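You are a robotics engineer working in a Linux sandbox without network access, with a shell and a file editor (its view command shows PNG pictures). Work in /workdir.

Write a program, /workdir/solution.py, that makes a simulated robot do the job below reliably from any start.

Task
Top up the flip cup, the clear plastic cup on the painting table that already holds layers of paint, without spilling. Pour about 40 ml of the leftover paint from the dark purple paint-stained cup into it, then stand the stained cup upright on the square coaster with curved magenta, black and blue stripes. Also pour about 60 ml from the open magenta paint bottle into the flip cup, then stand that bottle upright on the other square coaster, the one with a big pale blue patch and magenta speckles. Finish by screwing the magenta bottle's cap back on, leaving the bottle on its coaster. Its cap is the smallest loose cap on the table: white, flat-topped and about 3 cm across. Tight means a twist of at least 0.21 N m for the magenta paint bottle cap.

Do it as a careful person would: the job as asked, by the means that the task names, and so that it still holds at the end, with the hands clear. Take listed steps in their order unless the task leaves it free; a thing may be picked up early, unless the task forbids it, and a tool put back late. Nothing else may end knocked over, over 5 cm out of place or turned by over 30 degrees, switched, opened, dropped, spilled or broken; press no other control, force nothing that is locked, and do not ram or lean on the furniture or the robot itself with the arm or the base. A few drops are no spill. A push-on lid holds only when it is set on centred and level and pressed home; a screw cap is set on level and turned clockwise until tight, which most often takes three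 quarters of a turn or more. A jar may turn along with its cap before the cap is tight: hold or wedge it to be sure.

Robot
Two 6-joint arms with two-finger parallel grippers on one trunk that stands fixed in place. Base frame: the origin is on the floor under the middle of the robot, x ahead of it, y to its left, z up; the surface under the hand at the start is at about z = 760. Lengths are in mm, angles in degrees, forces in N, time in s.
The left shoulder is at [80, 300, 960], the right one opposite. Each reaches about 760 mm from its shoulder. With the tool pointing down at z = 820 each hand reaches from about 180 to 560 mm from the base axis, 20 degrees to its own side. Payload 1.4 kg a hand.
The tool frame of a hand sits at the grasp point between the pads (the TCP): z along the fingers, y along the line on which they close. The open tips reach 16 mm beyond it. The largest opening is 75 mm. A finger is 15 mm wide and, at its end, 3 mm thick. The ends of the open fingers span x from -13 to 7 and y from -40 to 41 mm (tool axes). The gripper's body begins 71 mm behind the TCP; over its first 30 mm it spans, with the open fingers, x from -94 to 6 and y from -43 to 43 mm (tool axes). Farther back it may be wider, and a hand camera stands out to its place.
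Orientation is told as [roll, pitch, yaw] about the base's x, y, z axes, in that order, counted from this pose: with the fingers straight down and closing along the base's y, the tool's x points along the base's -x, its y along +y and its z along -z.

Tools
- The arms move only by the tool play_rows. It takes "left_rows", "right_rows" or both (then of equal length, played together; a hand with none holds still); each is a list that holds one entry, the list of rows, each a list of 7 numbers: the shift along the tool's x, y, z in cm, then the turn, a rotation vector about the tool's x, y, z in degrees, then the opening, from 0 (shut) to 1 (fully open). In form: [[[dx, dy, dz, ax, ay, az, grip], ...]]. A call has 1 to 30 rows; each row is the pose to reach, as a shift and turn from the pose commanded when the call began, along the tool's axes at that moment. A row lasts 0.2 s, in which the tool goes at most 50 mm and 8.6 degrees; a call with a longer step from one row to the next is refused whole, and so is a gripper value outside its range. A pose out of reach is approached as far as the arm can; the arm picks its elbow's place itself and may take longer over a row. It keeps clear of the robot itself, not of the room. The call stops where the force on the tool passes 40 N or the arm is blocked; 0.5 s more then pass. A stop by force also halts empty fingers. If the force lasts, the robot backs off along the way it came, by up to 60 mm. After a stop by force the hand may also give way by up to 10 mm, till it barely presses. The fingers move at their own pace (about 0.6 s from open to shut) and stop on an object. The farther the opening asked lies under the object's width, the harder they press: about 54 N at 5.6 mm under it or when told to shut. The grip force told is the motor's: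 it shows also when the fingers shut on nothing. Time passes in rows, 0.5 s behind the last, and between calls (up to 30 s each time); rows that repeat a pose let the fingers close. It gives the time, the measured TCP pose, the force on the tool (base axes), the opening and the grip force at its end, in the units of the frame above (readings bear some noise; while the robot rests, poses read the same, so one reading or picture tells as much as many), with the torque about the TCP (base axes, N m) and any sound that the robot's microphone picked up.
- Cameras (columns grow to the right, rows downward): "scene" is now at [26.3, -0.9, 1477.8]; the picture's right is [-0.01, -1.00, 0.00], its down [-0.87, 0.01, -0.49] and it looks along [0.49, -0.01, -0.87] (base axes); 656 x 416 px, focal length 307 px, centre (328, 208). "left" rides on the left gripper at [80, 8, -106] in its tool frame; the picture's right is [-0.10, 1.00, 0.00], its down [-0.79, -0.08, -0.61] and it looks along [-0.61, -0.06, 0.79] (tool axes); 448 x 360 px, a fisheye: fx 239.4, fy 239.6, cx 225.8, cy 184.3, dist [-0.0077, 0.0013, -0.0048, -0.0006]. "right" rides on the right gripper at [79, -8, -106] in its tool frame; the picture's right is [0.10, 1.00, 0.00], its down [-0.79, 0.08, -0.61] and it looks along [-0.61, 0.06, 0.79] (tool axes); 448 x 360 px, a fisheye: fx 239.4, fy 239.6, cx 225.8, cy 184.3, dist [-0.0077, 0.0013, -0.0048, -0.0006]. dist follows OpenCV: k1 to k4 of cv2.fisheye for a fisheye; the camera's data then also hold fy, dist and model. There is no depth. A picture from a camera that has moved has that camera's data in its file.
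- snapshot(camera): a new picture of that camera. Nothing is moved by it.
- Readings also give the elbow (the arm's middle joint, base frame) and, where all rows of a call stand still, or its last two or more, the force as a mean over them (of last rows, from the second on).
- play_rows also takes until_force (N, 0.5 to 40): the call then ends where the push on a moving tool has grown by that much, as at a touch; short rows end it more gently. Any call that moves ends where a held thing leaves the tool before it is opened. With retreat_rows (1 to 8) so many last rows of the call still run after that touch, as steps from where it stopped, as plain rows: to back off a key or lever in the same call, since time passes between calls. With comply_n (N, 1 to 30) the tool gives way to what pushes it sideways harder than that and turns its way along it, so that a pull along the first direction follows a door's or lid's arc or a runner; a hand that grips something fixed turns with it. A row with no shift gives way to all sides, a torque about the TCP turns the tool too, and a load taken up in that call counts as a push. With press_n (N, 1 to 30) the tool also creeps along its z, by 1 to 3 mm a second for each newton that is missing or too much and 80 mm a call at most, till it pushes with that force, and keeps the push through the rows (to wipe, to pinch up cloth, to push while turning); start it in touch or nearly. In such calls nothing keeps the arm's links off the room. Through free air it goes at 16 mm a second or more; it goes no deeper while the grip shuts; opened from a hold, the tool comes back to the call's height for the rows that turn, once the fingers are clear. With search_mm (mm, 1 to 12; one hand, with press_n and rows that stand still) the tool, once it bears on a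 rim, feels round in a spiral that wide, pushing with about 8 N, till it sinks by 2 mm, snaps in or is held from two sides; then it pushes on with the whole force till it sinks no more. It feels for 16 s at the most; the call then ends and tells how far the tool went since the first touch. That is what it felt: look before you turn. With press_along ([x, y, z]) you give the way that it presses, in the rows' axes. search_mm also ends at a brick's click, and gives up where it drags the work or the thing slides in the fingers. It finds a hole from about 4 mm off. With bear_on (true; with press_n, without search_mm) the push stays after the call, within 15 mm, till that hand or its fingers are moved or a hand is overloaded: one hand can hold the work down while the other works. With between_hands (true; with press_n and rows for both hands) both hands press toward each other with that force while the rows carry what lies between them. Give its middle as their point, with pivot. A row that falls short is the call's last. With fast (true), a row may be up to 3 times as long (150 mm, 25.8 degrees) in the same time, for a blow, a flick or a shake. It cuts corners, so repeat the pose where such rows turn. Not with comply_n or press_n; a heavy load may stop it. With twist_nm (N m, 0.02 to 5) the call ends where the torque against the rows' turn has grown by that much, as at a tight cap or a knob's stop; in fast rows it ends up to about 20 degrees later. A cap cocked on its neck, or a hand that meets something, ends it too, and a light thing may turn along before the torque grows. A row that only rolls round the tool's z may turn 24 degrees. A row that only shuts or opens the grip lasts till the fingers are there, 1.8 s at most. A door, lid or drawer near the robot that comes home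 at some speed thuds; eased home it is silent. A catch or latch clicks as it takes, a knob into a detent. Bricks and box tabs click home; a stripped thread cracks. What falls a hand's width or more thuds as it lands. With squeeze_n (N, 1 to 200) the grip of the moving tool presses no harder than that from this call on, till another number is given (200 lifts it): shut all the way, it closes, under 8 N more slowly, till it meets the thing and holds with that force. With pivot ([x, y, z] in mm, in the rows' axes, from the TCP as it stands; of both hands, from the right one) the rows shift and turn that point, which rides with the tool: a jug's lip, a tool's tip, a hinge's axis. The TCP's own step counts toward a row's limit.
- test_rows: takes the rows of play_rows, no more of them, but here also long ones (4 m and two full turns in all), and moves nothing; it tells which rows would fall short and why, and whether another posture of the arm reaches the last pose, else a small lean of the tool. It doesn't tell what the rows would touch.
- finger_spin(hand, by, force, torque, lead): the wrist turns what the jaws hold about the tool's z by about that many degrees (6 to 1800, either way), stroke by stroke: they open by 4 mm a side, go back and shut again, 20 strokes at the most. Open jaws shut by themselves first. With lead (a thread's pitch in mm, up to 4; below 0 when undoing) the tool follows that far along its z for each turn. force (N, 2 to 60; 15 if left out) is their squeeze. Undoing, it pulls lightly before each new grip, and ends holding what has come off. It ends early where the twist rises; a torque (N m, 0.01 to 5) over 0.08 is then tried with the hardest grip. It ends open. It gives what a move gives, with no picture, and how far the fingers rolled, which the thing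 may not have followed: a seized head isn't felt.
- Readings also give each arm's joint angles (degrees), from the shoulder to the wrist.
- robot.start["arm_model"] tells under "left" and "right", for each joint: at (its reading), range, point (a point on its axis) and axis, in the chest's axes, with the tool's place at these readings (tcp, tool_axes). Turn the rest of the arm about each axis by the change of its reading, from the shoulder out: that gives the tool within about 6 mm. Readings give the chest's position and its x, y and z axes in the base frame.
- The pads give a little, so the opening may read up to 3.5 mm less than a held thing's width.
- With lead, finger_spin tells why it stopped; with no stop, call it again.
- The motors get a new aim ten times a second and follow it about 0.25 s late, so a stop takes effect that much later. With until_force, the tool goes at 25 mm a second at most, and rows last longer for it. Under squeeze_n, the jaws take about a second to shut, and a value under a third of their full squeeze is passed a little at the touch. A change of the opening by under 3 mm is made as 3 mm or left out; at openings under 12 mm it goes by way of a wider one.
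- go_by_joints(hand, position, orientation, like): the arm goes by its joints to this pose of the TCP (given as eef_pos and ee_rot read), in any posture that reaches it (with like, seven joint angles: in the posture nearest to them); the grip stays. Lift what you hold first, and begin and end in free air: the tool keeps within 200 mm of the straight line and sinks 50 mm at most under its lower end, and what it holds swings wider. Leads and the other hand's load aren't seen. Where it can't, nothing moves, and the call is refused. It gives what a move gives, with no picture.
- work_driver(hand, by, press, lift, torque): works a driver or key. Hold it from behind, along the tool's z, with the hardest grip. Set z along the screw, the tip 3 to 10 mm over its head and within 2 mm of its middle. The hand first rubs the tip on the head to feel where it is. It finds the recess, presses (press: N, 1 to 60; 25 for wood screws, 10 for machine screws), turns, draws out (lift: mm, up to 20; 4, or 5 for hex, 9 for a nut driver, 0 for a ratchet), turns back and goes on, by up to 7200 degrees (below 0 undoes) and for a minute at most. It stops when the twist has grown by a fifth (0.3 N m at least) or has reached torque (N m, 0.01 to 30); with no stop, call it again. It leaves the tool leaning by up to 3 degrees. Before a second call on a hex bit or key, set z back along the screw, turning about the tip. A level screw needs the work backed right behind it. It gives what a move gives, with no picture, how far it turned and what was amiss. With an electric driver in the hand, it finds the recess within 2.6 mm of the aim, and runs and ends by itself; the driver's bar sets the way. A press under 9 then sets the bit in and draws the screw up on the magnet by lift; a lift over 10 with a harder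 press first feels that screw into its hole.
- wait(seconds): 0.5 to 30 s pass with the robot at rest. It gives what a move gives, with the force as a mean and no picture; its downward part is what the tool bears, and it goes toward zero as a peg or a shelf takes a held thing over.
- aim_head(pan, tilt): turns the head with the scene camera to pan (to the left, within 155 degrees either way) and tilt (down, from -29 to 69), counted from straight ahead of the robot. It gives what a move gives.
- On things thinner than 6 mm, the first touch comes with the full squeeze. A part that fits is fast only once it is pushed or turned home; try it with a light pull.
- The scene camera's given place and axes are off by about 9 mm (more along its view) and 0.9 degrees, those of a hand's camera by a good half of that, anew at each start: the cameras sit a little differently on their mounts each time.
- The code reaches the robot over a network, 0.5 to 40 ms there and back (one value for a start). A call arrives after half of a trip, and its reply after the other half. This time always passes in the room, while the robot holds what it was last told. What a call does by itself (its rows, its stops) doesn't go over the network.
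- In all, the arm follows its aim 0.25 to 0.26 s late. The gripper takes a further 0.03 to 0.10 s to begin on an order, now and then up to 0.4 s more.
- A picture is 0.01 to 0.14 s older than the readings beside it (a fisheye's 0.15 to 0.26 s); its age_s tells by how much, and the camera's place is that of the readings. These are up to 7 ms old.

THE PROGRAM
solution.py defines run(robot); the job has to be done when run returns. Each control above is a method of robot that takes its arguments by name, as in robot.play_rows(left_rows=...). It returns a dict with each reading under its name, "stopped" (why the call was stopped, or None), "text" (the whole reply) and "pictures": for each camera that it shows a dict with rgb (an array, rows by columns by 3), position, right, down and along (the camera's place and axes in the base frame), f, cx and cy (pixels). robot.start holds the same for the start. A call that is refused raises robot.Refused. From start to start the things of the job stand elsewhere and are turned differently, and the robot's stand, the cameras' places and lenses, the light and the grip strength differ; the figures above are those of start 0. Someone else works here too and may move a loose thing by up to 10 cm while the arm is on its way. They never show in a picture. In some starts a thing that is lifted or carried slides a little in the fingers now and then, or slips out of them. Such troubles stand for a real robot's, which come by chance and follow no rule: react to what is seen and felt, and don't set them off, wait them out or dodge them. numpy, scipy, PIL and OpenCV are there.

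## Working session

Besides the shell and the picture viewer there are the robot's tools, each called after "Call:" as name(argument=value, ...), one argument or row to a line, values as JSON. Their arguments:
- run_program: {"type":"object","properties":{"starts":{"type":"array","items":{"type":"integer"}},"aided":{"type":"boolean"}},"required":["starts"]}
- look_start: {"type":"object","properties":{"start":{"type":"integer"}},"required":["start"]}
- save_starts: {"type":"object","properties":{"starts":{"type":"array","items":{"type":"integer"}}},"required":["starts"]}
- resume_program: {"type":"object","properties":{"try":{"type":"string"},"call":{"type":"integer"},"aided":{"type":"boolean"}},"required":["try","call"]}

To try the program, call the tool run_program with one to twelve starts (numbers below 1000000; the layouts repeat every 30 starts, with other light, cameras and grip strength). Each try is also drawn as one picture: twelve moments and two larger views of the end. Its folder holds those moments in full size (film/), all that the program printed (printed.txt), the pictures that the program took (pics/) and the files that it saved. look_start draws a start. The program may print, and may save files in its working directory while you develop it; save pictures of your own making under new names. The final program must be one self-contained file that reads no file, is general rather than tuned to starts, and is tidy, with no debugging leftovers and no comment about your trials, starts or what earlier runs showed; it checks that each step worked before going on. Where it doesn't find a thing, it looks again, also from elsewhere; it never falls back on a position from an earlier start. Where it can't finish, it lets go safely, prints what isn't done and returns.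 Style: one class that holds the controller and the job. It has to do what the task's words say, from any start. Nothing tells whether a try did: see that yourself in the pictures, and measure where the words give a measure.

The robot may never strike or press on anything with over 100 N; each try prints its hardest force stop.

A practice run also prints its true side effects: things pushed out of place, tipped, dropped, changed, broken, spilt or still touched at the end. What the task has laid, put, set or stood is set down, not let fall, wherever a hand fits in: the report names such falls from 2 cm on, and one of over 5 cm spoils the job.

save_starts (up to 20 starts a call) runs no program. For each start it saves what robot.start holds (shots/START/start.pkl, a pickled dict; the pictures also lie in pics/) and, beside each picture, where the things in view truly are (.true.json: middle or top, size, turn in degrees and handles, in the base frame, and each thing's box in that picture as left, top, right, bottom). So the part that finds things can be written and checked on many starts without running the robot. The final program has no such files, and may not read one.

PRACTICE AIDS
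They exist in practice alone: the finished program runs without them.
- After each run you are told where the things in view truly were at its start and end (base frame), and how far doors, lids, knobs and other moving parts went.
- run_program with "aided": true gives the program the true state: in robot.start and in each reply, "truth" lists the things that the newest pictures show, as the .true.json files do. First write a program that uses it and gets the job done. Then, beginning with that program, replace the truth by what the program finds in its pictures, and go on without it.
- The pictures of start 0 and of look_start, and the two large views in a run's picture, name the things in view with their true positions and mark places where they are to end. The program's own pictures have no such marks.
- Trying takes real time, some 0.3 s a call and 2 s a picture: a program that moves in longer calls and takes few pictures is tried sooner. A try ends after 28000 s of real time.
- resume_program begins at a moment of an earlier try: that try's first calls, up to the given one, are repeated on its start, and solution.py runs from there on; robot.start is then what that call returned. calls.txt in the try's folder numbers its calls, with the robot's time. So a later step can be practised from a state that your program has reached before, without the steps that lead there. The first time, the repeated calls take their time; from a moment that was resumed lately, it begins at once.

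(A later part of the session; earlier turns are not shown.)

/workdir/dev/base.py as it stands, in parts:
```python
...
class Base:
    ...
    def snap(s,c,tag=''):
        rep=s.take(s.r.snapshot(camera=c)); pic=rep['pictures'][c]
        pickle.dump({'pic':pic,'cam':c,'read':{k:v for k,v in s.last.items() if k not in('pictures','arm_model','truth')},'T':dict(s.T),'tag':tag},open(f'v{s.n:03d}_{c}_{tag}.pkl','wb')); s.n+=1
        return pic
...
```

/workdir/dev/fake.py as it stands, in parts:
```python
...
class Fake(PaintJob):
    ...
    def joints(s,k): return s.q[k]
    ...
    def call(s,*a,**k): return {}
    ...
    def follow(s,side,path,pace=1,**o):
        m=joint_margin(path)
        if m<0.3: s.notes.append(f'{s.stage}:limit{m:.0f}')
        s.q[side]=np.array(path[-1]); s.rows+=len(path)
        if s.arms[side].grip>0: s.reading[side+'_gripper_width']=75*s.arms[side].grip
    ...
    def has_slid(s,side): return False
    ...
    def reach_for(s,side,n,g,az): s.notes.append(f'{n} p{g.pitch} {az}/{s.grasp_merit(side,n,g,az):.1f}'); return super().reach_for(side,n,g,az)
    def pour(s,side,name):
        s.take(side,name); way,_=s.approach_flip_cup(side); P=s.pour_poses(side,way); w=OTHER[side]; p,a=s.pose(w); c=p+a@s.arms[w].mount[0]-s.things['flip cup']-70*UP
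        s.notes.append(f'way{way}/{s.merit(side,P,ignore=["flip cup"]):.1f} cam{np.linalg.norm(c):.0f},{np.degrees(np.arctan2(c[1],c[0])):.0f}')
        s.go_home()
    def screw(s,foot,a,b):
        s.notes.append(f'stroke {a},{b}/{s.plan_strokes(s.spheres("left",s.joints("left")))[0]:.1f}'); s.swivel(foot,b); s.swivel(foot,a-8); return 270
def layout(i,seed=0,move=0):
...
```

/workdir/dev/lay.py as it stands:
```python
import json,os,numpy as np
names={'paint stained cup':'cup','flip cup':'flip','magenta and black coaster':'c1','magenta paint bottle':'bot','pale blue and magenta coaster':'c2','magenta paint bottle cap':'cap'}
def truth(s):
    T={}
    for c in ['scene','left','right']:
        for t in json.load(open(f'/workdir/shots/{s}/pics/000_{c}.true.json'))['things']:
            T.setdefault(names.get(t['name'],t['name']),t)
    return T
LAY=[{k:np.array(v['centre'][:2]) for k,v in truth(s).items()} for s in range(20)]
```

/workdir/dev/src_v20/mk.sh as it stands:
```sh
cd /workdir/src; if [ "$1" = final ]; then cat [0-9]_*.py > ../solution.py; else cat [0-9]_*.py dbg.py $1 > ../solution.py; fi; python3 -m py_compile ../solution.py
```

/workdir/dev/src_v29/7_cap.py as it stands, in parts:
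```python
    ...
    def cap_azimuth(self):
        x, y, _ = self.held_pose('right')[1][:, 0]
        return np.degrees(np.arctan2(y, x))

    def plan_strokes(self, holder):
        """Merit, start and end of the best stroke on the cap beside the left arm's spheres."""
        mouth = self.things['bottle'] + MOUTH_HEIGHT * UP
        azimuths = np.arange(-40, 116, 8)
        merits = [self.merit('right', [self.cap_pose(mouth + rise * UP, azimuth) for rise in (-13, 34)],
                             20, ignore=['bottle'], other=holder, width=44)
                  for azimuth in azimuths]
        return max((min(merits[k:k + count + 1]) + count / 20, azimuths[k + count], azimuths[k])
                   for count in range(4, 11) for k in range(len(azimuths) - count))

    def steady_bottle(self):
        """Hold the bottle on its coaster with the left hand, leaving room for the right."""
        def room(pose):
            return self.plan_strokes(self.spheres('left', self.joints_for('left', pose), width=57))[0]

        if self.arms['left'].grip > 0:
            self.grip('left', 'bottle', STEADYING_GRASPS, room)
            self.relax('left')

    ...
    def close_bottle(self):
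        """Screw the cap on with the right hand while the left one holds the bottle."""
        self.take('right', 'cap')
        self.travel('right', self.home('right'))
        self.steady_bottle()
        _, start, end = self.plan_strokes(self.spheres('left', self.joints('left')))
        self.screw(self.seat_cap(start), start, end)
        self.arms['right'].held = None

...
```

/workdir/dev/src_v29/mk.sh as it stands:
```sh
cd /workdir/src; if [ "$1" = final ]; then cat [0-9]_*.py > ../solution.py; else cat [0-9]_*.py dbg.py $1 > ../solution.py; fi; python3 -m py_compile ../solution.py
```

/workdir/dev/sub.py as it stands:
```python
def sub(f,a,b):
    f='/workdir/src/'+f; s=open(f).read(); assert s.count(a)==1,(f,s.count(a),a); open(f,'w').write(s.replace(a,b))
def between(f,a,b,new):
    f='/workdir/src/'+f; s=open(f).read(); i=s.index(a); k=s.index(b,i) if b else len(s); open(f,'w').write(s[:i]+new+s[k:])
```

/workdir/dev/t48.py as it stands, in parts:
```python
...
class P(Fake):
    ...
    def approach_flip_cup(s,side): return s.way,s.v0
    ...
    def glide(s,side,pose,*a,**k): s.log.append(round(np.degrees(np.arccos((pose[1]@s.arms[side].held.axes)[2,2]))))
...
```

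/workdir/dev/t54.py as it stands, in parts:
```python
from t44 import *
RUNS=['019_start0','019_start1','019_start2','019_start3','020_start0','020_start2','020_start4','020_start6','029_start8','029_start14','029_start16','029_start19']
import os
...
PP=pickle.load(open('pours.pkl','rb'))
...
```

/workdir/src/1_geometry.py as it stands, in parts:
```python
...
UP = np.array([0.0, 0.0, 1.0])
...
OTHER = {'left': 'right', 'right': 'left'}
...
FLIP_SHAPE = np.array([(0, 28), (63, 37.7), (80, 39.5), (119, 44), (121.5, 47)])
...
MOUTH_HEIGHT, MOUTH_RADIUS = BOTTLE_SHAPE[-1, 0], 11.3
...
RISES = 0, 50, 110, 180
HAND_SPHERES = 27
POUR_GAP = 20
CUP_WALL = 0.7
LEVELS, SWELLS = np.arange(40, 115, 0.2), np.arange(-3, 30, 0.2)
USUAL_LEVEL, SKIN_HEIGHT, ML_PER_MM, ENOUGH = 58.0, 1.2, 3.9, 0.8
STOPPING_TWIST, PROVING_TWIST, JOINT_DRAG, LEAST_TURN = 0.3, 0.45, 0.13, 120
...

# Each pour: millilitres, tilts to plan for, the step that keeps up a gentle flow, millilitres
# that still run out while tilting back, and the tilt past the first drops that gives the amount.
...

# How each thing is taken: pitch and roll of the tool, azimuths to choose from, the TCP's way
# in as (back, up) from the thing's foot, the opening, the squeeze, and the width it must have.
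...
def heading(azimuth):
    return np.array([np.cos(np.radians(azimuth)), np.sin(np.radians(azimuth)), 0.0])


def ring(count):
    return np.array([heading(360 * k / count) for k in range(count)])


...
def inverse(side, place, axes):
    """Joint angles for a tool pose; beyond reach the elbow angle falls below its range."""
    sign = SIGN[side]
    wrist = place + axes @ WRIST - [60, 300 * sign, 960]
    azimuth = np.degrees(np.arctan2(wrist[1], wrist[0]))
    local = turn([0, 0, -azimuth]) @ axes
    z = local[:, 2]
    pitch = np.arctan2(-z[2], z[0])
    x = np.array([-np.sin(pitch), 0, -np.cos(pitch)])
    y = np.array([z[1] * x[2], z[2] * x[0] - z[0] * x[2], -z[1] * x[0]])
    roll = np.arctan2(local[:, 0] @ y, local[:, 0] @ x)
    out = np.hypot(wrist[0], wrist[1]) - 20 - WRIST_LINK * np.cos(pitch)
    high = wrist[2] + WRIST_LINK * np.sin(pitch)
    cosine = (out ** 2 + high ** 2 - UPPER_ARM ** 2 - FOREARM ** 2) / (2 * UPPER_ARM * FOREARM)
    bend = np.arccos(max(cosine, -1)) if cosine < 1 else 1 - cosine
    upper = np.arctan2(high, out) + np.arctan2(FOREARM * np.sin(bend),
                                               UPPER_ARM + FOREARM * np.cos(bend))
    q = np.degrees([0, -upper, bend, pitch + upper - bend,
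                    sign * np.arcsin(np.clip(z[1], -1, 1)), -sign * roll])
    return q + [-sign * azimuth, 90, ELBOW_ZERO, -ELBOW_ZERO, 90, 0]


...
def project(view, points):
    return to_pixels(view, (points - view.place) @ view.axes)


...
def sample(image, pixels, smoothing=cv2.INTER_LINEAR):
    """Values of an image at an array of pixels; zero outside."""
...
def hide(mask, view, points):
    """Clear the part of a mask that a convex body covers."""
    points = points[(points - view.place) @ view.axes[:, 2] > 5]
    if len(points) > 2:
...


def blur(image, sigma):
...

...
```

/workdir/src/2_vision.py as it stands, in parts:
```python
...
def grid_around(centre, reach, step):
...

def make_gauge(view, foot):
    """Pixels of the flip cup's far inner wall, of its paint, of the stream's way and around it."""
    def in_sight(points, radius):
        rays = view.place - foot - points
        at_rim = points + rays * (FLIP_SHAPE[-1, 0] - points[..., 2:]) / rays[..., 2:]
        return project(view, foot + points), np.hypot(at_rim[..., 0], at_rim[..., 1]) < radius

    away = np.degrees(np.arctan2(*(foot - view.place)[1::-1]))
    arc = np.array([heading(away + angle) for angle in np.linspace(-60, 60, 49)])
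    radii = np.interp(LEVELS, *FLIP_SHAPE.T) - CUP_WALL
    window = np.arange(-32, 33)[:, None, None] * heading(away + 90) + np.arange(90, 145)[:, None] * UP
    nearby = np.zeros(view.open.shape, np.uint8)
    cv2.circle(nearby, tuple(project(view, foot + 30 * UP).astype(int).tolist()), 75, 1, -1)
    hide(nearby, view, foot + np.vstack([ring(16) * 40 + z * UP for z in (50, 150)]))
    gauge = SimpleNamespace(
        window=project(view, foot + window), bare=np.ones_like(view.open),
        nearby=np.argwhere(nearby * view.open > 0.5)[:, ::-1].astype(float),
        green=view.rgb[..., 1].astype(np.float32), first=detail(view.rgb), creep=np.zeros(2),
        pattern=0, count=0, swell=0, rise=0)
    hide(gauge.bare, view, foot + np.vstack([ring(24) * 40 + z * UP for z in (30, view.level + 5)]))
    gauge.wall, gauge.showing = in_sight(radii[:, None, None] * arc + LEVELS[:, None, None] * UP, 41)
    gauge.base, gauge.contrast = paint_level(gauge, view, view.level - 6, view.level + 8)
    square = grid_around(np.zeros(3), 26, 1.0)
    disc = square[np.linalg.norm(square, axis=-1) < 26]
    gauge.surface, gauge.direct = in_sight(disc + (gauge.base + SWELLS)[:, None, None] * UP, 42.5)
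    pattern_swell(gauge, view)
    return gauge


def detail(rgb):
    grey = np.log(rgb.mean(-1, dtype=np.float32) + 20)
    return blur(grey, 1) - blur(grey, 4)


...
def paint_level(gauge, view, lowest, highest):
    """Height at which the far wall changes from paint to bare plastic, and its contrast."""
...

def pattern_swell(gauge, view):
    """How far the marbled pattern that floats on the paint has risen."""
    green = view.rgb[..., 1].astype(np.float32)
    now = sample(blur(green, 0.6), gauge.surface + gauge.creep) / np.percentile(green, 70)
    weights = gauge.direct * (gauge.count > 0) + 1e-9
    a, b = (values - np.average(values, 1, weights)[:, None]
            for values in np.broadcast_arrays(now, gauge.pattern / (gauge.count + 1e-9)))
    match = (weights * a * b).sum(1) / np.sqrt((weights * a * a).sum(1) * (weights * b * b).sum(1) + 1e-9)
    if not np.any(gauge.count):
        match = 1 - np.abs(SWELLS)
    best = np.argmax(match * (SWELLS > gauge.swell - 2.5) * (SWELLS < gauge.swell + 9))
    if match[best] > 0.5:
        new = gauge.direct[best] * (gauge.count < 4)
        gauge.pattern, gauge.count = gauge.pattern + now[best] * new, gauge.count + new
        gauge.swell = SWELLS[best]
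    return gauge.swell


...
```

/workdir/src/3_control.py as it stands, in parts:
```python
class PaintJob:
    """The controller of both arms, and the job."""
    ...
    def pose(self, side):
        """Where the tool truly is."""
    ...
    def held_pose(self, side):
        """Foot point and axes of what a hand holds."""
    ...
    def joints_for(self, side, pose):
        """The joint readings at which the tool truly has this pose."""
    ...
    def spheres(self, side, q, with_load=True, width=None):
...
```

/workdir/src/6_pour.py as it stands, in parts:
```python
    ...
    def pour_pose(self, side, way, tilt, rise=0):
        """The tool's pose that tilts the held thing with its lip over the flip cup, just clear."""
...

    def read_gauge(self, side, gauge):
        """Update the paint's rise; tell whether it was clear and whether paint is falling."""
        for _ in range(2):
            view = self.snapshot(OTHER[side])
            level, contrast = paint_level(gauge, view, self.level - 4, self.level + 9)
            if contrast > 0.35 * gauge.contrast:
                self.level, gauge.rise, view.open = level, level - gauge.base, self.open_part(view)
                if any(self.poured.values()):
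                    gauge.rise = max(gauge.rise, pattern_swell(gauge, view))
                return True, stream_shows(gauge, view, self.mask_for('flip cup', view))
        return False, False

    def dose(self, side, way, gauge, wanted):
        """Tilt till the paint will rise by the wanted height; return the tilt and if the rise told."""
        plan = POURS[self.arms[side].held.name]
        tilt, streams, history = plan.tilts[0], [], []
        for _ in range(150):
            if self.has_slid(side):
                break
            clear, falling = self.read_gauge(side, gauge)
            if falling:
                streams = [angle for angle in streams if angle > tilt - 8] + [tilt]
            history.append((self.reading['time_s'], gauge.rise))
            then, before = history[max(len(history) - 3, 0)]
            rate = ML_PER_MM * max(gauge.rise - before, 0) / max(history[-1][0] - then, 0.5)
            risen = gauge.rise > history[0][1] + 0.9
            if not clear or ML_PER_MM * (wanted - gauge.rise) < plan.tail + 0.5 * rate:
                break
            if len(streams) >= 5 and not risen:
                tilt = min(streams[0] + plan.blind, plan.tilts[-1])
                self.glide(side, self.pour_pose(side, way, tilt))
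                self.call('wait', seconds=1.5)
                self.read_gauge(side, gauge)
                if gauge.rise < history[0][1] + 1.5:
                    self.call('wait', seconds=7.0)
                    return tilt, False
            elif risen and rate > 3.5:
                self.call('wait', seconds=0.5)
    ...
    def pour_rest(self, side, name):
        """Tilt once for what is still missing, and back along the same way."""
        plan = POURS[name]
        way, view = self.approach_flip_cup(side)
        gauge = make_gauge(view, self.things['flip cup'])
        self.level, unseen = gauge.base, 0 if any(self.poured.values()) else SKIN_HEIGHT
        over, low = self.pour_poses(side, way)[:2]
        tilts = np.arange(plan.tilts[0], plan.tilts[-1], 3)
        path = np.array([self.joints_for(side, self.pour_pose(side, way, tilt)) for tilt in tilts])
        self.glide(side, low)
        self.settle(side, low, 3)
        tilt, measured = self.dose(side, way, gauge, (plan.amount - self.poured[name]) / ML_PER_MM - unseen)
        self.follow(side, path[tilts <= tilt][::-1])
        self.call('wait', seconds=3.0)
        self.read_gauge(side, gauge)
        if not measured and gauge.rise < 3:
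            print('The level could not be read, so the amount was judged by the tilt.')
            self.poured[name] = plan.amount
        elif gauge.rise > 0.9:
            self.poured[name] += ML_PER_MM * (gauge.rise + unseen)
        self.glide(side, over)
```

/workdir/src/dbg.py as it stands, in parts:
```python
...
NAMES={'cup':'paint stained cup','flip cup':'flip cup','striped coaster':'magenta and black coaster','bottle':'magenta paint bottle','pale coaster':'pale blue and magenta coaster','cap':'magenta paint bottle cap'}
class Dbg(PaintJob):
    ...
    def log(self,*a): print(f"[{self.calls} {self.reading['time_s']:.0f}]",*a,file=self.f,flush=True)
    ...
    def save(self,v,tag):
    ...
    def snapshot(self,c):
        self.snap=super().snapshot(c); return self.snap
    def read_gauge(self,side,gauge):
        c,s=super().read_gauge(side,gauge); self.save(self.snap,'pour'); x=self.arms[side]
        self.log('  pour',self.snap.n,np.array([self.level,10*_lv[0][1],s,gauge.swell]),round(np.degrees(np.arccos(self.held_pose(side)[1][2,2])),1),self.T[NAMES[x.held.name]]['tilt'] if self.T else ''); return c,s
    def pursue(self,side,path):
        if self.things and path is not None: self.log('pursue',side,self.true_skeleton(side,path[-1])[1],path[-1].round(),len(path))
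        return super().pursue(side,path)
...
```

```bash
cd /workdir/dev; cat > ed.py <<'E'
from sub import *
between('1_geometry.py','# Each pour:','# How each thing','''# Each pour: millilitres, tilts to plan for, the step that keeps up a gentle flow, and the
# millilitres that still run out while tilting back.
POURS = {'cup': SimpleNamespace(amount=40, tilts=(60, 72, 84, 94, 104), step=1.0, tail=2.7),
         'bottle': SimpleNamespace(amount=60, tilts=(55, 70, 84, 96, 108), step=0.6, tail=5)}

''')
sub('1_geometry.py','''def ring(count):''','''def azimuth_of(direction):
    return np.degrees(np.arctan2(direction[1], direction[0]))


def ring(count):''')
sub('1_geometry.py',"azimuth = np.degrees(np.arctan2(wrist[1], wrist[0]))","azimuth = azimuth_of(wrist)")
sub('1_geometry.py',"HAND_SPHERES = 27\n","HAND_SPHERES = 27\nHANDS_APART = 32\n")
between('2_vision.py','def make_gauge','def detail','''def make_gauge(view, foot):
    """Pixels of the flip cup's far inner wall, of its paint and of its surroundings."""
    def in_sight(points, radius):
        rays = view.place - foot - points
        at_rim = points + rays * (FLIP_SHAPE[-1, 0] - points[..., 2:]) / rays[..., 2:]
        return project(view, foot + points), np.hypot(at_rim[..., 0], at_rim[..., 1]) < radius

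    arc = np.array([heading(azimuth_of(foot - view.place) + angle) for angle in np.linspace(-60, 60, 49)])
    radii = np.interp(LEVELS, *FLIP_SHAPE.T) - CUP_WALL
    nearby = np.zeros(view.open.shape, np.uint8)
    cv2.circle(nearby, tuple(project(view, foot + 30 * UP).astype(int).tolist()), 75, 1, -1)
    hide(nearby, view, foot + np.vstack([ring(16) * 40 + z * UP for z in (50, 150)]))
    gauge = SimpleNamespace(nearby=np.argwhere(nearby * view.open > 0.5)[:, ::-1].astype(float),
                            first=detail(view.rgb), creep=np.zeros(2),
                            pattern=0, count=0, swell=0, rise=0, unsure=0)
    gauge.wall, gauge.showing = in_sight(radii[:, None, None] * arc + LEVELS[:, None, None] * UP, 41)
    gauge.base, gauge.contrast = paint_level(gauge, view, view.level - 6, view.level + 8)
    square = grid_around(np.zeros(3), 26, 1.0)
    disc = square[np.linalg.norm(square, axis=-1) < 26]
    gauge.surface, gauge.direct = in_sight(disc + (gauge.base + SWELLS)[:, None, None] * UP, 42.5)
    follow_pattern(gauge, view)
    return gauge


''')
between('2_vision.py','def pattern_swell',None,'''def follow_pattern(gauge, view):
    """Update how far the marbling that floats on the paint has risen; tell whether it was seen."""
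    green = view.rgb[..., 1].astype(np.float32)
    now = sample(blur(green, 0.6), gauge.surface + gauge.creep) / np.percentile(green, 70)
    if np.any(gauge.count):
        weights = gauge.direct * (gauge.count > 0) + 1e-9
        a, b = ((values - np.average(values, 1, weights)[:, None]) * np.sqrt(weights)
                for values in np.broadcast_arrays(now, gauge.pattern / (gauge.count + 1e-9)))
        match = (a * b).sum(1) / np.sqrt((a * a).sum(1) * (b * b).sum(1) + 1e-9)
    else:
        match = 1 - np.abs(SWELLS)
    best = np.argmax(match * (SWELLS > gauge.swell - 2.5) * (SWELLS < gauge.swell + 9))
    if match[best] > 0.5:
        new = gauge.direct[best] * (gauge.count < 4)
        gauge.pattern, gauge.count = gauge.pattern + now[best] * new, gauge.count + new
        gauge.swell = SWELLS[best]
    return match[best] > 0.5
''')
between('6_pour.py','    def read_gauge','    def pour(','''    def read_gauge(self, side, gauge):
        """Update the paint's rise by its edge on the wall and, once it is marbled, by its pattern."""
        view = self.snapshot(OTHER[side])
        level, contrast = paint_level(gauge, view, self.level - 4, self.level + 9)
        sure = contrast > 0.35 * gauge.contrast
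        if sure:
            self.level = level
        gauge.rise = self.level - gauge.base
        if any(self.poured.values()):
            sure = follow_pattern(gauge, view) or sure and gauge.rise > max(gauge.swell, FIRST_RISE)
            gauge.rise = max(gauge.rise, gauge.swell)
        gauge.unsure = 0 if sure else gauge.unsure + 1

    def dose(self, side, way, gauge, wanted):
        """Tilt step by step till the paint will rise by the wanted height; return the tilt."""
        plan = POURS[self.arms[side].held.name]
        tilt, history = plan.tilts[0], []
        for _ in range(150):
            if self.has_slid(side):
                break
            self.read_gauge(side, gauge)
            history.append((self.reading['time_s'], gauge.rise))
            then, before = history[max(len(history) - 3, 0)]
            rate = ML_PER_MM * max(gauge.rise - before, 0) / max(history[-1][0] - then, 0.5)
            flowing = gauge.rise > history[0][1] + FIRST_RISE
            if gauge.unsure > 2 or ML_PER_MM * (wanted - gauge.rise) < plan.tail + 0.5 * rate:
                break
            if gauge.unsure or flowing and rate > 3.5:
                self.call('wait', seconds=0.5)
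            elif tilt < plan.tilts[-1]:
                tilt += plan.step if flowing else 2.0
                self.glide(side, self.pour_pose(side, way, tilt))
            else:
                break
        return tilt

''')
between('6_pour.py',"        tilt, measured = self.dose",None,'''        tilt = self.dose(side, way, gauge, (plan.amount - self.poured[name]) / ML_PER_MM - unseen)
        self.follow(side, path[tilts <= tilt][::-1])
        self.call('wait', seconds=3.0)
        self.read_gauge(side, gauge)
        if gauge.rise > FIRST_RISE:
            self.poured[name] += ML_PER_MM * (gauge.rise + unseen)
        self.glide(side, over)
''')
sub('1_geometry.py',"USUAL_LEVEL, SKIN_HEIGHT, ML_PER_MM, ENOUGH = 58.0, 1.2, 3.9, 0.8","USUAL_LEVEL, SKIN_HEIGHT, FIRST_RISE, ML_PER_MM, ENOUGH = 58.0, 1.2, 0.9, 3.9, 0.8")
sub('7_cap.py','''        x, y, _ = self.held_pose('right')[1][:, 0]
        return np.degrees(np.arctan2(y, x))
''','''        return azimuth_of(self.held_pose('right')[1][:, 0])
''')
between('7_cap.py','    def plan_strokes','        merits =','''    def plan_strokes(self, holding):
        """Merit, start and end of the best stroke on the cap beside the left hand in this pose."""
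        mouth = self.things['bottle'] + MOUTH_HEIGHT * UP
        holder = self.spheres('left', self.joints_for('left', holding), width=57)
        azimuths = np.arange(-40, 116, 8)
        azimuths = azimuths[azimuths >= min(azimuth_of(holding[1][:, 2]) + HANDS_APART, 64)]
''')
sub('7_cap.py','''        def room(pose):
            return self.plan_strokes(self.spheres('left', self.joints_for('left', pose), width=57))[0]

''','')
sub('7_cap.py',"STEADYING_GRASPS, room)","STEADYING_GRASPS, lambda pose: self.plan_strokes(pose)[0])")
sub('7_cap.py',"self.plan_strokes(self.spheres('left', self.joints('left')))","self.plan_strokes(self.pose('left'))")
between('dbg.py',"    def read_gauge","    def pursue","""    def read_gauge(self,side,gauge):
        super().read_gauge(side,gauge); self.save(self.snap,'pour'); x=self.arms[side]
        self.log('  pour',self.snap.n,np.array([self.level,10*_lv[0][1],gauge.unsure,gauge.swell]),round(np.degrees(np.arccos(self.held_pose(side)[1][2,2])),1),self.T[NAMES[x.held.name]]['tilt'] if self.T else '')
""")
E
python3 ed.py; sh ../src/mk.sh; sed -i 's/s.plan_strokes(s.spheres("left",s.joints("left")))/s.plan_strokes(s.pose("left"))/' fake.py; rm pours.pkl; sed -i "s/'029_start19'\]/'029_start19','031_start2','031_start4','031_start8','031_start14']/" t54.py
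cat > t68.py <<'E'
from t54 import *
for run in RUNS:
  for k in (0,1):
    f,v0,V=PP[run][k]; j=PaintJob.__new__(PaintJob); j.poured={'cup':40*k}; v0.level=(58,67)[k]; g=make_gauge(v0,f); j.level=g.base; R=[]
    for v in V:
        j.snapshot=lambda c:v; j.read_gauge('left',g); R.append(f'{g.rise:.1f}'+'?'*g.unsure)
    n=next((i for i,r in enumerate(R) if '?' in r or float(r)>.7),len(R)-1)
    print(run,k,'%.1f %.2f'%(g.base,g.contrast),' '.join(R[max(n-1,0):]))
E
export OMP_NUM_THREADS=1; python3 t68.py
```

```text
019_start0 0 57.9 0.44 0.7 2.9 4.5 5.9 6.9 7.1 7.1 7.2
019_start0 1 64.7 0.41 -0.1 2.8 5.8 9.2 11.4 12.0 14.6 14.6? 14.6?? 14.6??? 14.6???? 14.6????? 14.6??????
019_start1 0 58.4 0.36 -0.8 0.8 1.8 4.0 4.8 5.8 6.2 7.3 7.5 7.4 7.6
019_start1 1 64.2 0.35 0.6 1.6 3.3 5.9 6.1 6.8 8.0 8.9 10.9 10.2 11.4 11.4 11.2 12.8 13.8 16.5 16.6 16.7
019_start2 0 56.9 0.32 0.4 1.7 4.4 5.3 5.7 6.8 6.8 7.0 7.6 8.5 8.6 8.6
019_start2 1 67.0 0.37 0.2 1.4 3.8 5.4 6.6 7.6 8.4 8.7 9.6 9.6 11.0 11.0 12.0 13.0 13.1 13.2
019_start3 0 58.6 0.48 0.1 1.3 2.4 4.7 5.1 6.2 6.4 6.9 7.6 7.9 8.0 7.8
019_start3 1 68.4 0.35 0.2 1.2 2.4 5.2 7.0 7.8 9.4 10.3 11.0 11.0 11.6 11.6 13.2 14.4 14.4 14.4
020_start0 0 57.7 0.44 0.2 1.3 3.1 4.6 4.6 5.8 5.9 6.2 6.8 7.0 7.0 7.1 7.7 8.5 8.5 8.5
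020_start0 1 66.3 0.37 0.0 2.0 4.0 5.2 6.2 7.2 8.0 8.8 8.8 9.6 9.6 10.4 11.2 11.4 13.0 14.7 14.7 14.8
020_start2 0 56.9 0.32 0.4 1.9 3.7 4.5 5.3 5.9 6.8 6.7 6.8 7.2 7.6 8.9 9.2 9.0
020_start2 1 67.6 0.33 0.6 2.2 3.7 4.8 5.7 6.2 7.0 7.2 7.9 8.4 8.4 8.7 9.8 10.2 10.1 13.2 13.9 14.2 14.2
020_start4 0 59.1 0.41 -0.3 1.3 3.3 4.2 4.7 5.0 5.8 6.1 6.8 7.2 7.4 7.5 7.8 8.8 8.9 8.9
020_start4 1 67.0 0.37 0.0 1.4 2.8 4.4 5.8 6.4 6.6 8.0 8.6 8.6 8.6 9.8 9.6 9.6 9.6 11.0 10.8 12.2 14.2 15.0 15.0 15.0
020_start6 0 57.8 0.49 -0.2 1.8 3.1 4.3 5.2 5.7 5.8 6.5 6.9 7.0 7.4 7.9 8.4 8.5 8.6
020_start6 1 67.3 0.43 0.5 1.6 4.6 5.6 6.8 8.2 9.4 9.8 10.2 11.2 11.2 11.6 12.0 13.9 13.8 14.0
029_start8 0 58.8 0.51 0.7 2.1 4.6 5.3 6.0 6.2 7.1 7.1 7.8 8.3 9.5
029_start8 1 67.6 0.32 0.2 1.4 2.2 4.2 5.0 11.2 16.8
029_start14 0 57.9 0.51 0.7 1.7 3.1 4.3 4.4 5.5 5.8 6.3 7.0 7.4 8.1 9.3
029_start14 1 68.6 0.35 -0.4 -0.6
029_start16 0 56.4 0.43 -3.9 3.0 5.1 6.1 7.1 8.0 8.1
029_start16 1 63.5 0.28 0.2 1.0 4.0 5.6 8.4 9.6 10.0 9.8 11.6 13.4 14.2 15.4 15.6 15.4
029_start19 0 58.3 0.51 -0.3 1.6 2.7 4.6 4.9 5.9 6.2 7.0 7.4 7.9 8.5 9.6
029_start19 1 70.3 0.26 0.1 0.8 1.8 3.6 4.8 7.6 13.6 17.8
031_start2 0 57.1 0.56 0.0 1.6 2.6 4.5 5.5 6.4 6.4 7.2 7.4 8.2 9.1
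031_start2 1 68.0 0.33 0.4 2.2 4.4 6.0 7.0 8.0 8.6 8.7 10.0 10.8 12.0 12.3 13.4 14.0 14.7
031_start4 0 57.2 0.47 -0.3 1.1 3.1 4.6 5.8 6.9 7.2 7.3 7.9 8.0 8.3 9.8
031_start4 1 68.0 0.44 0.4 1.6 3.2 5.2 6.4 7.2 7.0 8.4 9.0 10.2 11.2 11.6 11.6 12.4 13.0 13.0 14.0 14.8
031_start8 0 58.0 0.50 0.4 1.7 2.8 4.2 5.3 5.5 5.8 6.7 6.7 7.7 7.9 8.9 9.3
031_start8 1 67.5 0.30 0.1 0.8 1.4 4.4 6.4 8.8 10.2 11.4 11.4 12.6 11.0 16.8 17.3
031_start14 0 58.6 0.55 0.4 2.0 4.3 5.3 5.8 6.8 6.9 7.1 7.9 8.2 9.2
031_start14 1 67.8 0.36 0.2 0.1
```

```bash
cd /workdir/dev; export OMP_NUM_THREADS=1; python3 fake.py '[(i,1) for i in range(20)]' | sed 's/.*\(gap([^)]*)\).*| \(bottle p[0-9]* [^|]*| stroke.*\)/\1 \2/' | cut -c1-200
```

```text
gap(24, 'p1 left') bottle p12 -105/0.9 | stroke 72,0/1.3 4s
gap(24, 'p1 left') bottle p12 -105/0.7 | stroke 88,8/1.5 5s
gap(0, 'end left') bottle p12 -111/0.2 | stroke 96,16/1.5 6s
gap(24, 'p1 left') bottle p12 -117/0.6 | stroke 104,24/1.5 5s
gap(8, 'end right') bottle p7 9/0.7 | stroke 88,48/0.6 4s
gap(24, 'p1 left') bottle p12 -117/0.8 | stroke 96,16/1.5 5s
gap(-1, 'p2 right') bottle p7 9/0.8 | stroke 88,48/0.6 6s
gap(24, 'p2 left') bottle p12 -111/0.4 | stroke 80,0/1.5 4s
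gap(-2, 'p2 right') bottle p7 -51/0.9 | stroke 96,16/0.8 6s
gap(-2, 'p2 right') bottle p7 -45/0.9 | stroke 88,8/0.8 6s
gap(24, 'p1 left') bottle p12 -111/0.9 | stroke 104,24/1.5 5s
gap(7, 'end right') bottle p7 -45/1.0 | stroke 88,8/0.8 6s
gap(-2, 'p2 right') bottle p7 9/0.8 | stroke 80,48/0.5 6s
gap(24, 'p1 left') bottle p12 -111/0.6 | stroke 104,24/1.5 5s
gap(-1, 'cap left') bottle p7 -21/-0.9 | stroke 104,24/0.8 4s
gap(22, 'cap left') bottle p12 -111/0.6 | stroke 104,24/1.5 4s
gap(3, 'cap left') bottle p12 -105/0.2 | stroke 96,16/1.5 6s
gap(11, 'p2 right') bottle p12 -111/0.8 | stroke 80,0/1.5 4s
gap(14, 'cap left') bottle p7 -99/0.6 | stroke 112,48/1.0 6s
gap(-1, 'end left') bottle p12 -117/0.1 | stroke 96,16/1.5 5s
```

```bash
cd /workdir/dev; cat > ed.py <<'E'
from sub import *
sub('7_cap.py',"self.joints_for('left', holding), width=57)","self.joints_for('left', holding), width=57) - [0, 0, 0, 6]")
E
python3 ed.py; export OMP_NUM_THREADS=1; python3 fake.py '[(i,s) for i in (2,4,6,14,16,19) for s in (1,2)]' | sed 's/.*\(gap([^)]*)\).*| \(bottle p[0-9]* [^|]*| stroke.*\)/\1 \2/' | cut -c1-200; cat > ../src/exp.py <<'E'
def experiment(j):
    def dry(side,name):
        j.approach_flip_cup(side); j.poured[name]=POURS[name].amount
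    j.pour_rest=dry; j.run()
E
sh ../src/mk.sh exp.py
```

```text
gap(0, 'end left') bottle p12 -111/0.2 | stroke 96,16/1.5 6s
gap(9, 'end left') bottle p12 -117/0.2 | stroke 104,24/1.5 6s
gap(17, 'end right') bottle p20 -27/0.8 | stroke 88,8/0.9 6s
gap(17, 'end right') bottle p20 -27/0.8 | stroke 88,8/0.9 6s
gap(-1, 'p2 right') bottle p20 -33/0.8 | stroke 80,0/1.0 6s
gap(-1, 'p2 right') bottle p20 -33/0.8 | stroke 80,0/1.0 6s
gap(3, 'cap left') bottle p20 -21/0.4 | stroke 104,24/1.0 5s
gap(3, 'cap left') bottle p20 -21/0.4 | stroke 96,16/1.0 5s
gap(3, 'cap left') bottle p12 -105/0.2 | stroke 88,8/1.5 6s
gap(15, 'end left') bottle p12 -111/0.4 | stroke 96,16/1.5 4s
gap(-1, 'end left') bottle p12 -117/0.1 | stroke 96,16/1.5 5s
gap(1, 'end left') bottle p12 -117/0.2 | stroke 104,24/1.5 5s
```

Call:
run_program(
  starts=[5,7,9,10,11,12,13,15],
  aided=true,
)

```text
start 5: the program ran to its end; ended at 46 s after 31 calls; force stops 0; side effects: none; picture: runs/033_start5/film.png
truly, at the start (base frame, mm): paint stained cup middle [435.0, 146.0, 822.0], turned -87.0 degrees; flip cup middle [520.0, -47.0, 822.0], turned 142.0 degrees; magenta and black coaster middle [277.0, 155.0, 763.0], turned 16.0 degrees; magenta paint bottle middle [448.0, -177.0, 845.0], turned -164.0 degrees; pale blue and magenta coaster middle [330.0, -38.0, 763.0], turned 106.0 degrees; magenta paint bottle cap middle [370.0, -160.0, 768.0], turned -90.0 degrees; toothpick middle [627.0, 205.0, 761.0], turned -66.0 degrees; purple coated stir stick middle [650.0, -400.0, 761.0], turned -4.0 degrees; clean stir stick middle [646.0, -430.0, 761.0], turned -1.0 degrees; plastic riser middle [668.0, 426.0, 791.0], turned -90.0 degrees; clean stir stick middle [642.0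, -460.0, 761.0], turned 2.0 degrees; orange stained stir stick middle [618.0, 6.0, 761.0], turned -85.0 degrees; plastic riser middle [689.0, -6.0, 791.0], turned -90.0 degrees
truly, at the end (base frame, mm): paint stained cup middle [435.0, 146.0, 822.0], turned -87.0 degrees; flip cup middle [520.0, -47.0, 822.0], turned 142.0 degrees; magenta and black coaster middle [277.0, 155.0, 763.0], turned 16.0 degrees; magenta paint bottle middle [448.0, -177.0, 845.0], turned -164.0 degrees; pale blue and magenta coaster middle [330.0, -38.0, 763.0], turned 106.0 degrees; magenta paint bottle cap middle [370.0, -160.0, 768.0], turned -90.0 degrees; purple coated stir stick middle [650.0, -400.0, 761.0], turned -4.0 degrees; clean stir stick middle [646.0, -430.0, 761.0], turned -1.0 degrees; toothpick middle [627.0, 205.0, 761.0], turned -66.0 degrees; clean stir stick middle [642.0, -460.0, 761.0], turned 2.0 degrees; plastic riser middle [668.0, 426.0, 791.0], turned -90.0 degrees
Trouble in pouring from the cup: Can't get local object 'experiment.<locals>.dry'
Trouble in pouring from the cup: Can't get local object 'experiment.<locals>.dry'
Trouble in pouring from the cup: Can't get local object 'experiment.<locals>.dry'
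Not done: pouring from the cup; standing the cup on the striped coaster; pouring from the bottle; standing the bottle on the pale coaster; screwing the cap on; the final check

start 7: the program ran to its end; ended at 45 s after 31 calls; force stops 0; side effects: none; picture: runs/033_start7/film.png
truly, at the start (base frame, mm): paint stained cup middle [505.0, 165.0, 822.0], turned -118.0 degrees; flip cup middle [587.0, -106.0, 822.0], turned 144.0 degrees; magenta and black coaster middle [324.0, 38.0, 763.0], turned -86.0 degrees; magenta paint bottle middle [519.0, -247.0, 845.0], turned -128.0 degrees; pale blue and magenta coaster middle [458.0, -78.0, 763.0], turned -165.0 degrees; magenta paint bottle cap middle [420.0, -210.0, 768.0], turned -90.0 degrees; toothpick middle [677.0, 155.0, 761.0], turned -66.0 degrees; plastic riser middle [718.0, 376.0, 791.0], turned -90.0 degrees; purple coated stir stick middle [700.0, -450.0, 761.0], turned -4.0 degrees; clean stir stick middle [696.0, -480.0, 761.0], turned -1.0 degrees; clean stir stick middle [692.0, -510.0, 761.0], turned 2.0 degrees; orange stained stir stick middle [668.0, -44.0, 761.0], turned -85.0 degrees; plastic riser middle [739.0, -56.0, 791.0], turned -90.0 degrees
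truly, at the end (base frame, mm): paint stained cup middle [505.0, 165.0, 822.0], turned -118.0 degrees; flip cup middle [587.0, -106.0, 822.0], turned 144.0 degrees; magenta and black coaster middle [324.0, 38.0, 763.0], turned -86.0 degrees; magenta paint bottle middle [519.0, -247.0, 845.0], turned -128.0 degrees; pale blue and magenta coaster middle [458.0, -78.0, 763.0], turned -165.0 degrees; magenta paint bottle cap middle [420.0, -210.0, 768.0], turned -90.0 degrees; plastic riser middle [718.0, 376.0, 791.0], turned -90.0 degrees
Trouble in pouring from the cup: Can't get local object 'experiment.<locals>.dry'
Trouble in pouring from the cup: Can't get local object 'experiment.<locals>.dry'
Trouble in pouring from the cup: Can't get local object 'experiment.<locals>.dry'
Not done: pouring from the cup; standing the cup on the striped coaster; pouring from the bottle; standing the bottle on the pale coaster; screwing the cap on; the final check

start 9: the program ran to its end; ended at 44 s after 31 calls; force stops 0; side effects: none; picture: runs/033_start9/film.png
truly, at the start (base frame, mm): paint stained cup middle [552.0, 165.0, 822.0], turned -98.0 degrees; flip cup middle [612.0, -30.0, 822.0], turned -129.0 degrees; magenta and black coaster middle [397.0, 152.0, 763.0], turned 68.0 degrees; magenta paint bottle middle [717.0, -156.0, 845.0], turned 13.0 degrees; pale blue and magenta coaster middle [473.0, -62.0, 763.0], turned 72.0 degrees; magenta paint bottle cap middle [470.0, -160.0, 768.0], turned -90.0 degrees; purple coated stir stick middle [750.0, -400.0, 761.0], turned -4.0 degrees; clean stir stick middle [746.0, -430.0, 761.0], turned -1.0 degrees; clean stir stick middle [742.0, -460.0, 761.0], turned 2.0 degrees; plastic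 riser middle [768.0, 426.0, 791.0], turned -90.0 degrees
truly, at the end (base frame, mm): paint stained cup middle [552.0, 165.0, 822.0], turned -98.0 degrees; flip cup middle [612.0, -30.0, 822.0], turned -129.0 degrees; magenta and black coaster middle [397.0, 152.0, 763.0], turned 68.0 degrees; magenta paint bottle middle [717.0, -156.0, 845.0], turned 13.0 degrees; pale blue and magenta coaster middle [473.0, -62.0, 763.0], turned 72.0 degrees; magenta paint bottle cap middle [470.0, -160.0, 768.0], turned -90.0 degrees
Trouble in pouring from the cup: Can't get local object 'experiment.<locals>.dry'
Trouble in pouring from the cup: Can't get local object 'experiment.<locals>.dry'
Trouble in pouring from the cup: Can't get local object 'experiment.<locals>.dry'
Not done: pouring from the cup; standing the cup on the striped coaster; pouring from the bottle; standing the bottle on the pale coaster; screwing the cap on; the final check

start 10: the program ran to its end; ended at 45 s after 31 calls; force stops 0; side effects: none; picture: runs/033_start10/film.png
truly, at the start (base frame, mm): paint stained cup middle [476.0, 271.0, 822.0], turned 96.0 degrees; flip cup middle [524.0, -35.0, 822.0], turned 28.0 degrees; magenta and black coaster middle [269.0, 188.0, 763.0], turned -64.0 degrees; magenta paint bottle middle [511.0, -195.0, 845.0], turned -156.0 degrees; pale blue and magenta coaster middle [362.0, -9.0, 763.0], turned -67.0 degrees; magenta paint bottle cap middle [370.0, -160.0, 768.0], turned -90.0 degrees; purple coated stir stick middle [650.0, -400.0, 761.0], turned -4.0 degrees; clean stir stick middle [646.0, -430.0, 761.0], turned -1.0 degrees; plastic riser middle [668.0, 426.0, 791.0], turned -90.0 degrees; clean stir stick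 middle [642.0, -460.0, 761.0], turned 2.0 degrees; orange stained stir stick middle [618.0, 6.0, 761.0], turned -85.0 degrees; plastic riser middle [689.0, -6.0, 791.0], turned -90.0 degrees
truly, at the end (base frame, mm): paint stained cup middle [476.0, 271.0, 822.0], turned 96.0 degrees; flip cup middle [524.0, -35.0, 822.0], turned 28.0 degrees; magenta and black coaster middle [269.0, 188.0, 763.0], turned -64.0 degrees; magenta paint bottle middle [511.0, -195.0, 845.0], turned -156.0 degrees; pale blue and magenta coaster middle [362.0, -9.0, 763.0], turned -67.0 degrees; magenta paint bottle cap middle [370.0, -160.0, 768.0], turned -90.0 degrees; purple coated stir stick middle [650.0, -400.0, 761.0], turned -4.0 degrees; toothpick middle [627.0, 205.0, 761.0], turned -66.0 degrees; clean stir stick middle [646.0, -430.0, 761.0], turned -1.0 degrees; plastic riser middle [668.0, 426.0, 791.0], turned -90.0 degrees; clean stir stick middle [642.0, -460.0, 761.0], turned 2.0 degrees
Trouble in pouring from the cup: Can't get local object 'experiment.<locals>.dry'
Trouble in pouring from the cup: Can't get local object 'experiment.<locals>.dry'
Trouble in pouring from the cup: Can't get local object 'experiment.<locals>.dry'
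Not done: pouring from the cup; standing the cup on the striped coaster; pouring from the bottle; standing the bottle on the pale coaster; screwing the cap on; the final check

start 11: the program ran to its end; ended at 45 s after 31 calls; force stops 0; side effects: none; picture: runs/033_start11/film.png
truly, at the start (base frame, mm): paint stained cup middle [480.0, 222.0, 822.0], turned -134.0 degrees; flip cup middle [573.0, -11.0, 822.0], turned -88.0 degrees; magenta and black coaster middle [341.0, 134.0, 763.0], turned 175.0 degrees; magenta paint bottle middle [599.0, -252.0, 845.0], turned -80.0 degrees; pale blue and magenta coaster middle [429.0, -110.0, 763.0], turned -26.0 degrees; magenta paint bottle cap middle [420.0, -210.0, 768.0], turned -90.0 degrees; plastic riser middle [718.0, 376.0, 791.0], turned -90.0 degrees; purple coated stir stick middle [700.0, -450.0, 761.0], turned -4.0 degrees; clean stir stick middle [696.0, -480.0, 761.0], turned -1.0 degrees; clean stir stick middle [692.0, -510.0, 761.0], turned 2.0 degrees; orange stained stir stick middle [668.0, -44.0, 761.0], turned -85.0 degrees; plastic riser middle [739.0, -56.0, 791.0], turned -90.0 degrees
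truly, at the end (base frame, mm): paint stained cup middle [480.0, 222.0, 822.0], turned -134.0 degrees; flip cup middle [573.0, -11.0, 822.0], turned -88.0 degrees; magenta and black coaster middle [341.0, 134.0, 763.0], turned 175.0 degrees; magenta paint bottle middle [599.0, -252.0, 845.0], turned -80.0 degrees; pale blue and magenta coaster middle [429.0, -110.0, 763.0], turned -26.0 degrees; magenta paint bottle cap middle [420.0, -210.0, 768.0], turned -90.0 degrees
Trouble in pouring from the cup: Can't get local object 'experiment.<locals>.dry'
Trouble in pouring from the cup: Can't get local object 'experiment.<locals>.dry'
Trouble in pouring from the cup: Can't get local object 'experiment.<locals>.dry'
Not done: pouring from the cup; standing the cup on the striped coaster; pouring from the bottle; standing the bottle on the pale coaster; screwing the cap on; the final check

start 12: the program ran to its end; ended at 44 s after 31 calls; force stops 0; side effects: none; picture: runs/033_start12/film.png
truly, at the start (base frame, mm): paint stained cup middle [572.0, 243.0, 822.0], turned -89.0 degrees; flip cup middle [615.0, 7.0, 822.0], turned -10.0 degrees; magenta and black coaster middle [409.0, 185.0, 763.0], turned -86.0 degrees; magenta paint bottle middle [714.0, -138.0, 845.0], turned 122.0 degrees; pale blue and magenta coaster middle [445.0, -23.0, 763.0], turned 164.0 degrees; magenta paint bottle cap middle [470.0, -160.0, 768.0], turned -90.0 degrees; purple coated stir stick middle [750.0, -400.0, 761.0], turned -4.0 degrees; clean stir stick middle [746.0, -430.0, 761.0], turned -1.0 degrees; clean stir stick middle [742.0, -460.0, 761.0], turned 2.0 degrees; plastic riser middle [768.0, 426.0, 791.0], turned -90.0 degrees
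truly, at the end (base frame, mm): paint stained cup middle [572.0, 243.0, 822.0], turned -89.0 degrees; flip cup middle [615.0, 7.0, 822.0], turned -10.0 degrees; magenta and black coaster middle [409.0, 185.0, 763.0], turned -86.0 degrees; magenta paint bottle middle [714.0, -138.0, 845.0], turned 122.0 degrees; pale blue and magenta coaster middle [445.0, -23.0, 763.0], turned 164.0 degrees; magenta paint bottle cap middle [470.0, -160.0, 768.0], turned -90.0 degrees
Trouble in pouring from the cup: Can't get local object 'experiment.<locals>.dry'
Trouble in pouring from the cup: Can't get local object 'experiment.<locals>.dry'
Trouble in pouring from the cup: Can't get local object 'experiment.<locals>.dry'
Not done: pouring from the cup; standing the cup on the striped coaster; pouring from the bottle; standing the bottle on the pale coaster; screwing the cap on; the final check

start 13: the program ran to its end; ended at 45 s after 31 calls; force stops 0; side effects: none; picture: runs/033_start13/film.png
truly, at the start (base frame, mm): paint stained cup middle [418.0, 214.0, 822.0], turned 97.0 degrees; flip cup middle [486.0, -107.0, 822.0], turned -177.0 degrees; magenta and black coaster middle [299.0, 134.0, 763.0], turned 86.0 degrees; magenta paint bottle middle [583.0, -254.0, 845.0], turned 109.0 degrees; pale blue and magenta coaster middle [380.0, -30.0, 763.0], turned -90.0 degrees; magenta paint bottle cap middle [370.0, -160.0, 768.0], turned -90.0 degrees; purple coated stir stick middle [650.0, -400.0, 761.0], turned -4.0 degrees; clean stir stick middle [646.0, -430.0, 761.0], turned -1.0 degrees; clean stir stick middle [642.0, -460.0, 761.0], turned 2.0 degrees; plastic riser middle [668.0, 426.0, 791.0], turned -90.0 degrees; orange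 stained stir stick middle [618.0, 6.0, 761.0], turned -85.0 degrees; plastic riser middle [689.0, -6.0, 791.0], turned -90.0 degrees
truly, at the end (base frame, mm): paint stained cup middle [418.0, 214.0, 822.0], turned 97.0 degrees; flip cup middle [486.0, -107.0, 822.0], turned -177.0 degrees; magenta and black coaster middle [299.0, 134.0, 763.0], turned 86.0 degrees; magenta paint bottle middle [583.0, -254.0, 845.0], turned 109.0 degrees; pale blue and magenta coaster middle [380.0, -30.0, 763.0], turned -90.0 degrees; magenta paint bottle cap middle [370.0, -160.0, 768.0], turned -90.0 degrees; purple coated stir stick middle [650.0, -400.0, 761.0], turned -4.0 degrees; clean stir stick middle [646.0, -430.0, 761.0], turned -1.0 degrees; clean stir stick middle [642.0, -460.0, 761.0], turned 2.0 degrees; toothpick middle [627.0, 205.0, 761.0], turned -66.0 degrees; plastic riser middle [668.0, 426.0, 791.0], turned -90.0 degrees
Trouble in pouring from the cup: Can't get local object 'experiment.<locals>.dry'
Trouble in pouring from the cup: Can't get local object 'experiment.<locals>.dry'
Trouble in pouring from the cup: Can't get local object 'experiment.<locals>.dry'
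Not done: pouring from the cup; standing the cup on the striped coaster; pouring from the bottle; standing the bottle on the pale coaster; screwing the cap on; the final check

start 15: the program ran to its end; ended at 45 s after 31 calls; force stops 0; side effects: none; picture: runs/033_start15/film.png
truly, at the start (base frame, mm): paint stained cup middle [480.0, 335.0, 822.0], turned -104.0 degrees; flip cup middle [482.0, 65.0, 822.0], turned -53.0 degrees; magenta and black coaster middle [317.0, 309.0, 763.0], turned 79.0 degrees; magenta paint bottle middle [445.0, -157.0, 845.0], turned -122.0 degrees; pale blue and magenta coaster middle [338.0, 41.0, 763.0], turned 162.0 degrees; magenta paint bottle cap middle [370.0, -110.0, 768.0], turned -90.0 degrees; purple coated stir stick middle [650.0, -350.0, 761.0], turned -4.0 degrees; clean stir stick middle [646.0, -380.0, 761.0], turned -1.0 degrees; clean stir stick middle [642.0, -410.0, 761.0], turned 2.0 degrees; plastic riser middle [668.0, 476.0, 791.0], turned -90.0 degrees; toothpick middle [627.0, 255.0, 761.0], turned -66.0 degrees; orange stained stir stick middle [618.0, 56.0, 761.0], turned -85.0 degrees
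truly, at the end (base frame, mm): paint stained cup middle [480.0, 335.0, 822.0], turned -104.0 degrees; flip cup middle [482.0, 65.0, 822.0], turned -53.0 degrees; magenta and black coaster middle [317.0, 309.0, 763.0], turned 79.0 degrees; magenta paint bottle middle [445.0, -157.0, 845.0], turned -122.0 degrees; pale blue and magenta coaster middle [338.0, 41.0, 763.0], turned 162.0 degrees; magenta paint bottle cap middle [370.0, -110.0, 768.0], turned -90.0 degrees; clean stir stick middle [646.0, -380.0, 761.0], turned -1.0 degrees; clean stir stick middle [642.0, -410.0, 761.0], turned 2.0 degrees; purple coated stir stick middle [650.0, -350.0, 761.0], turned -4.0 degrees; toothpick middle [627.0, 255.0, 761.0], turned -66.0 degrees; plastic riser middle [668.0, 476.0, 791.0], turned -90.0 degrees
Trouble in pouring from the cup: Can't get local object 'experiment.<locals>.dry'
Trouble in pouring from the cup: Can't get local object 'experiment.<locals>.dry'
Trouble in pouring from the cup: Can't get local object 'experiment.<locals>.dry'
Not done: pouring from the cup; standing the cup on the striped coaster; pouring from the bottle; standing the bottle on the pale coaster; screwing the cap on; the final check
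```

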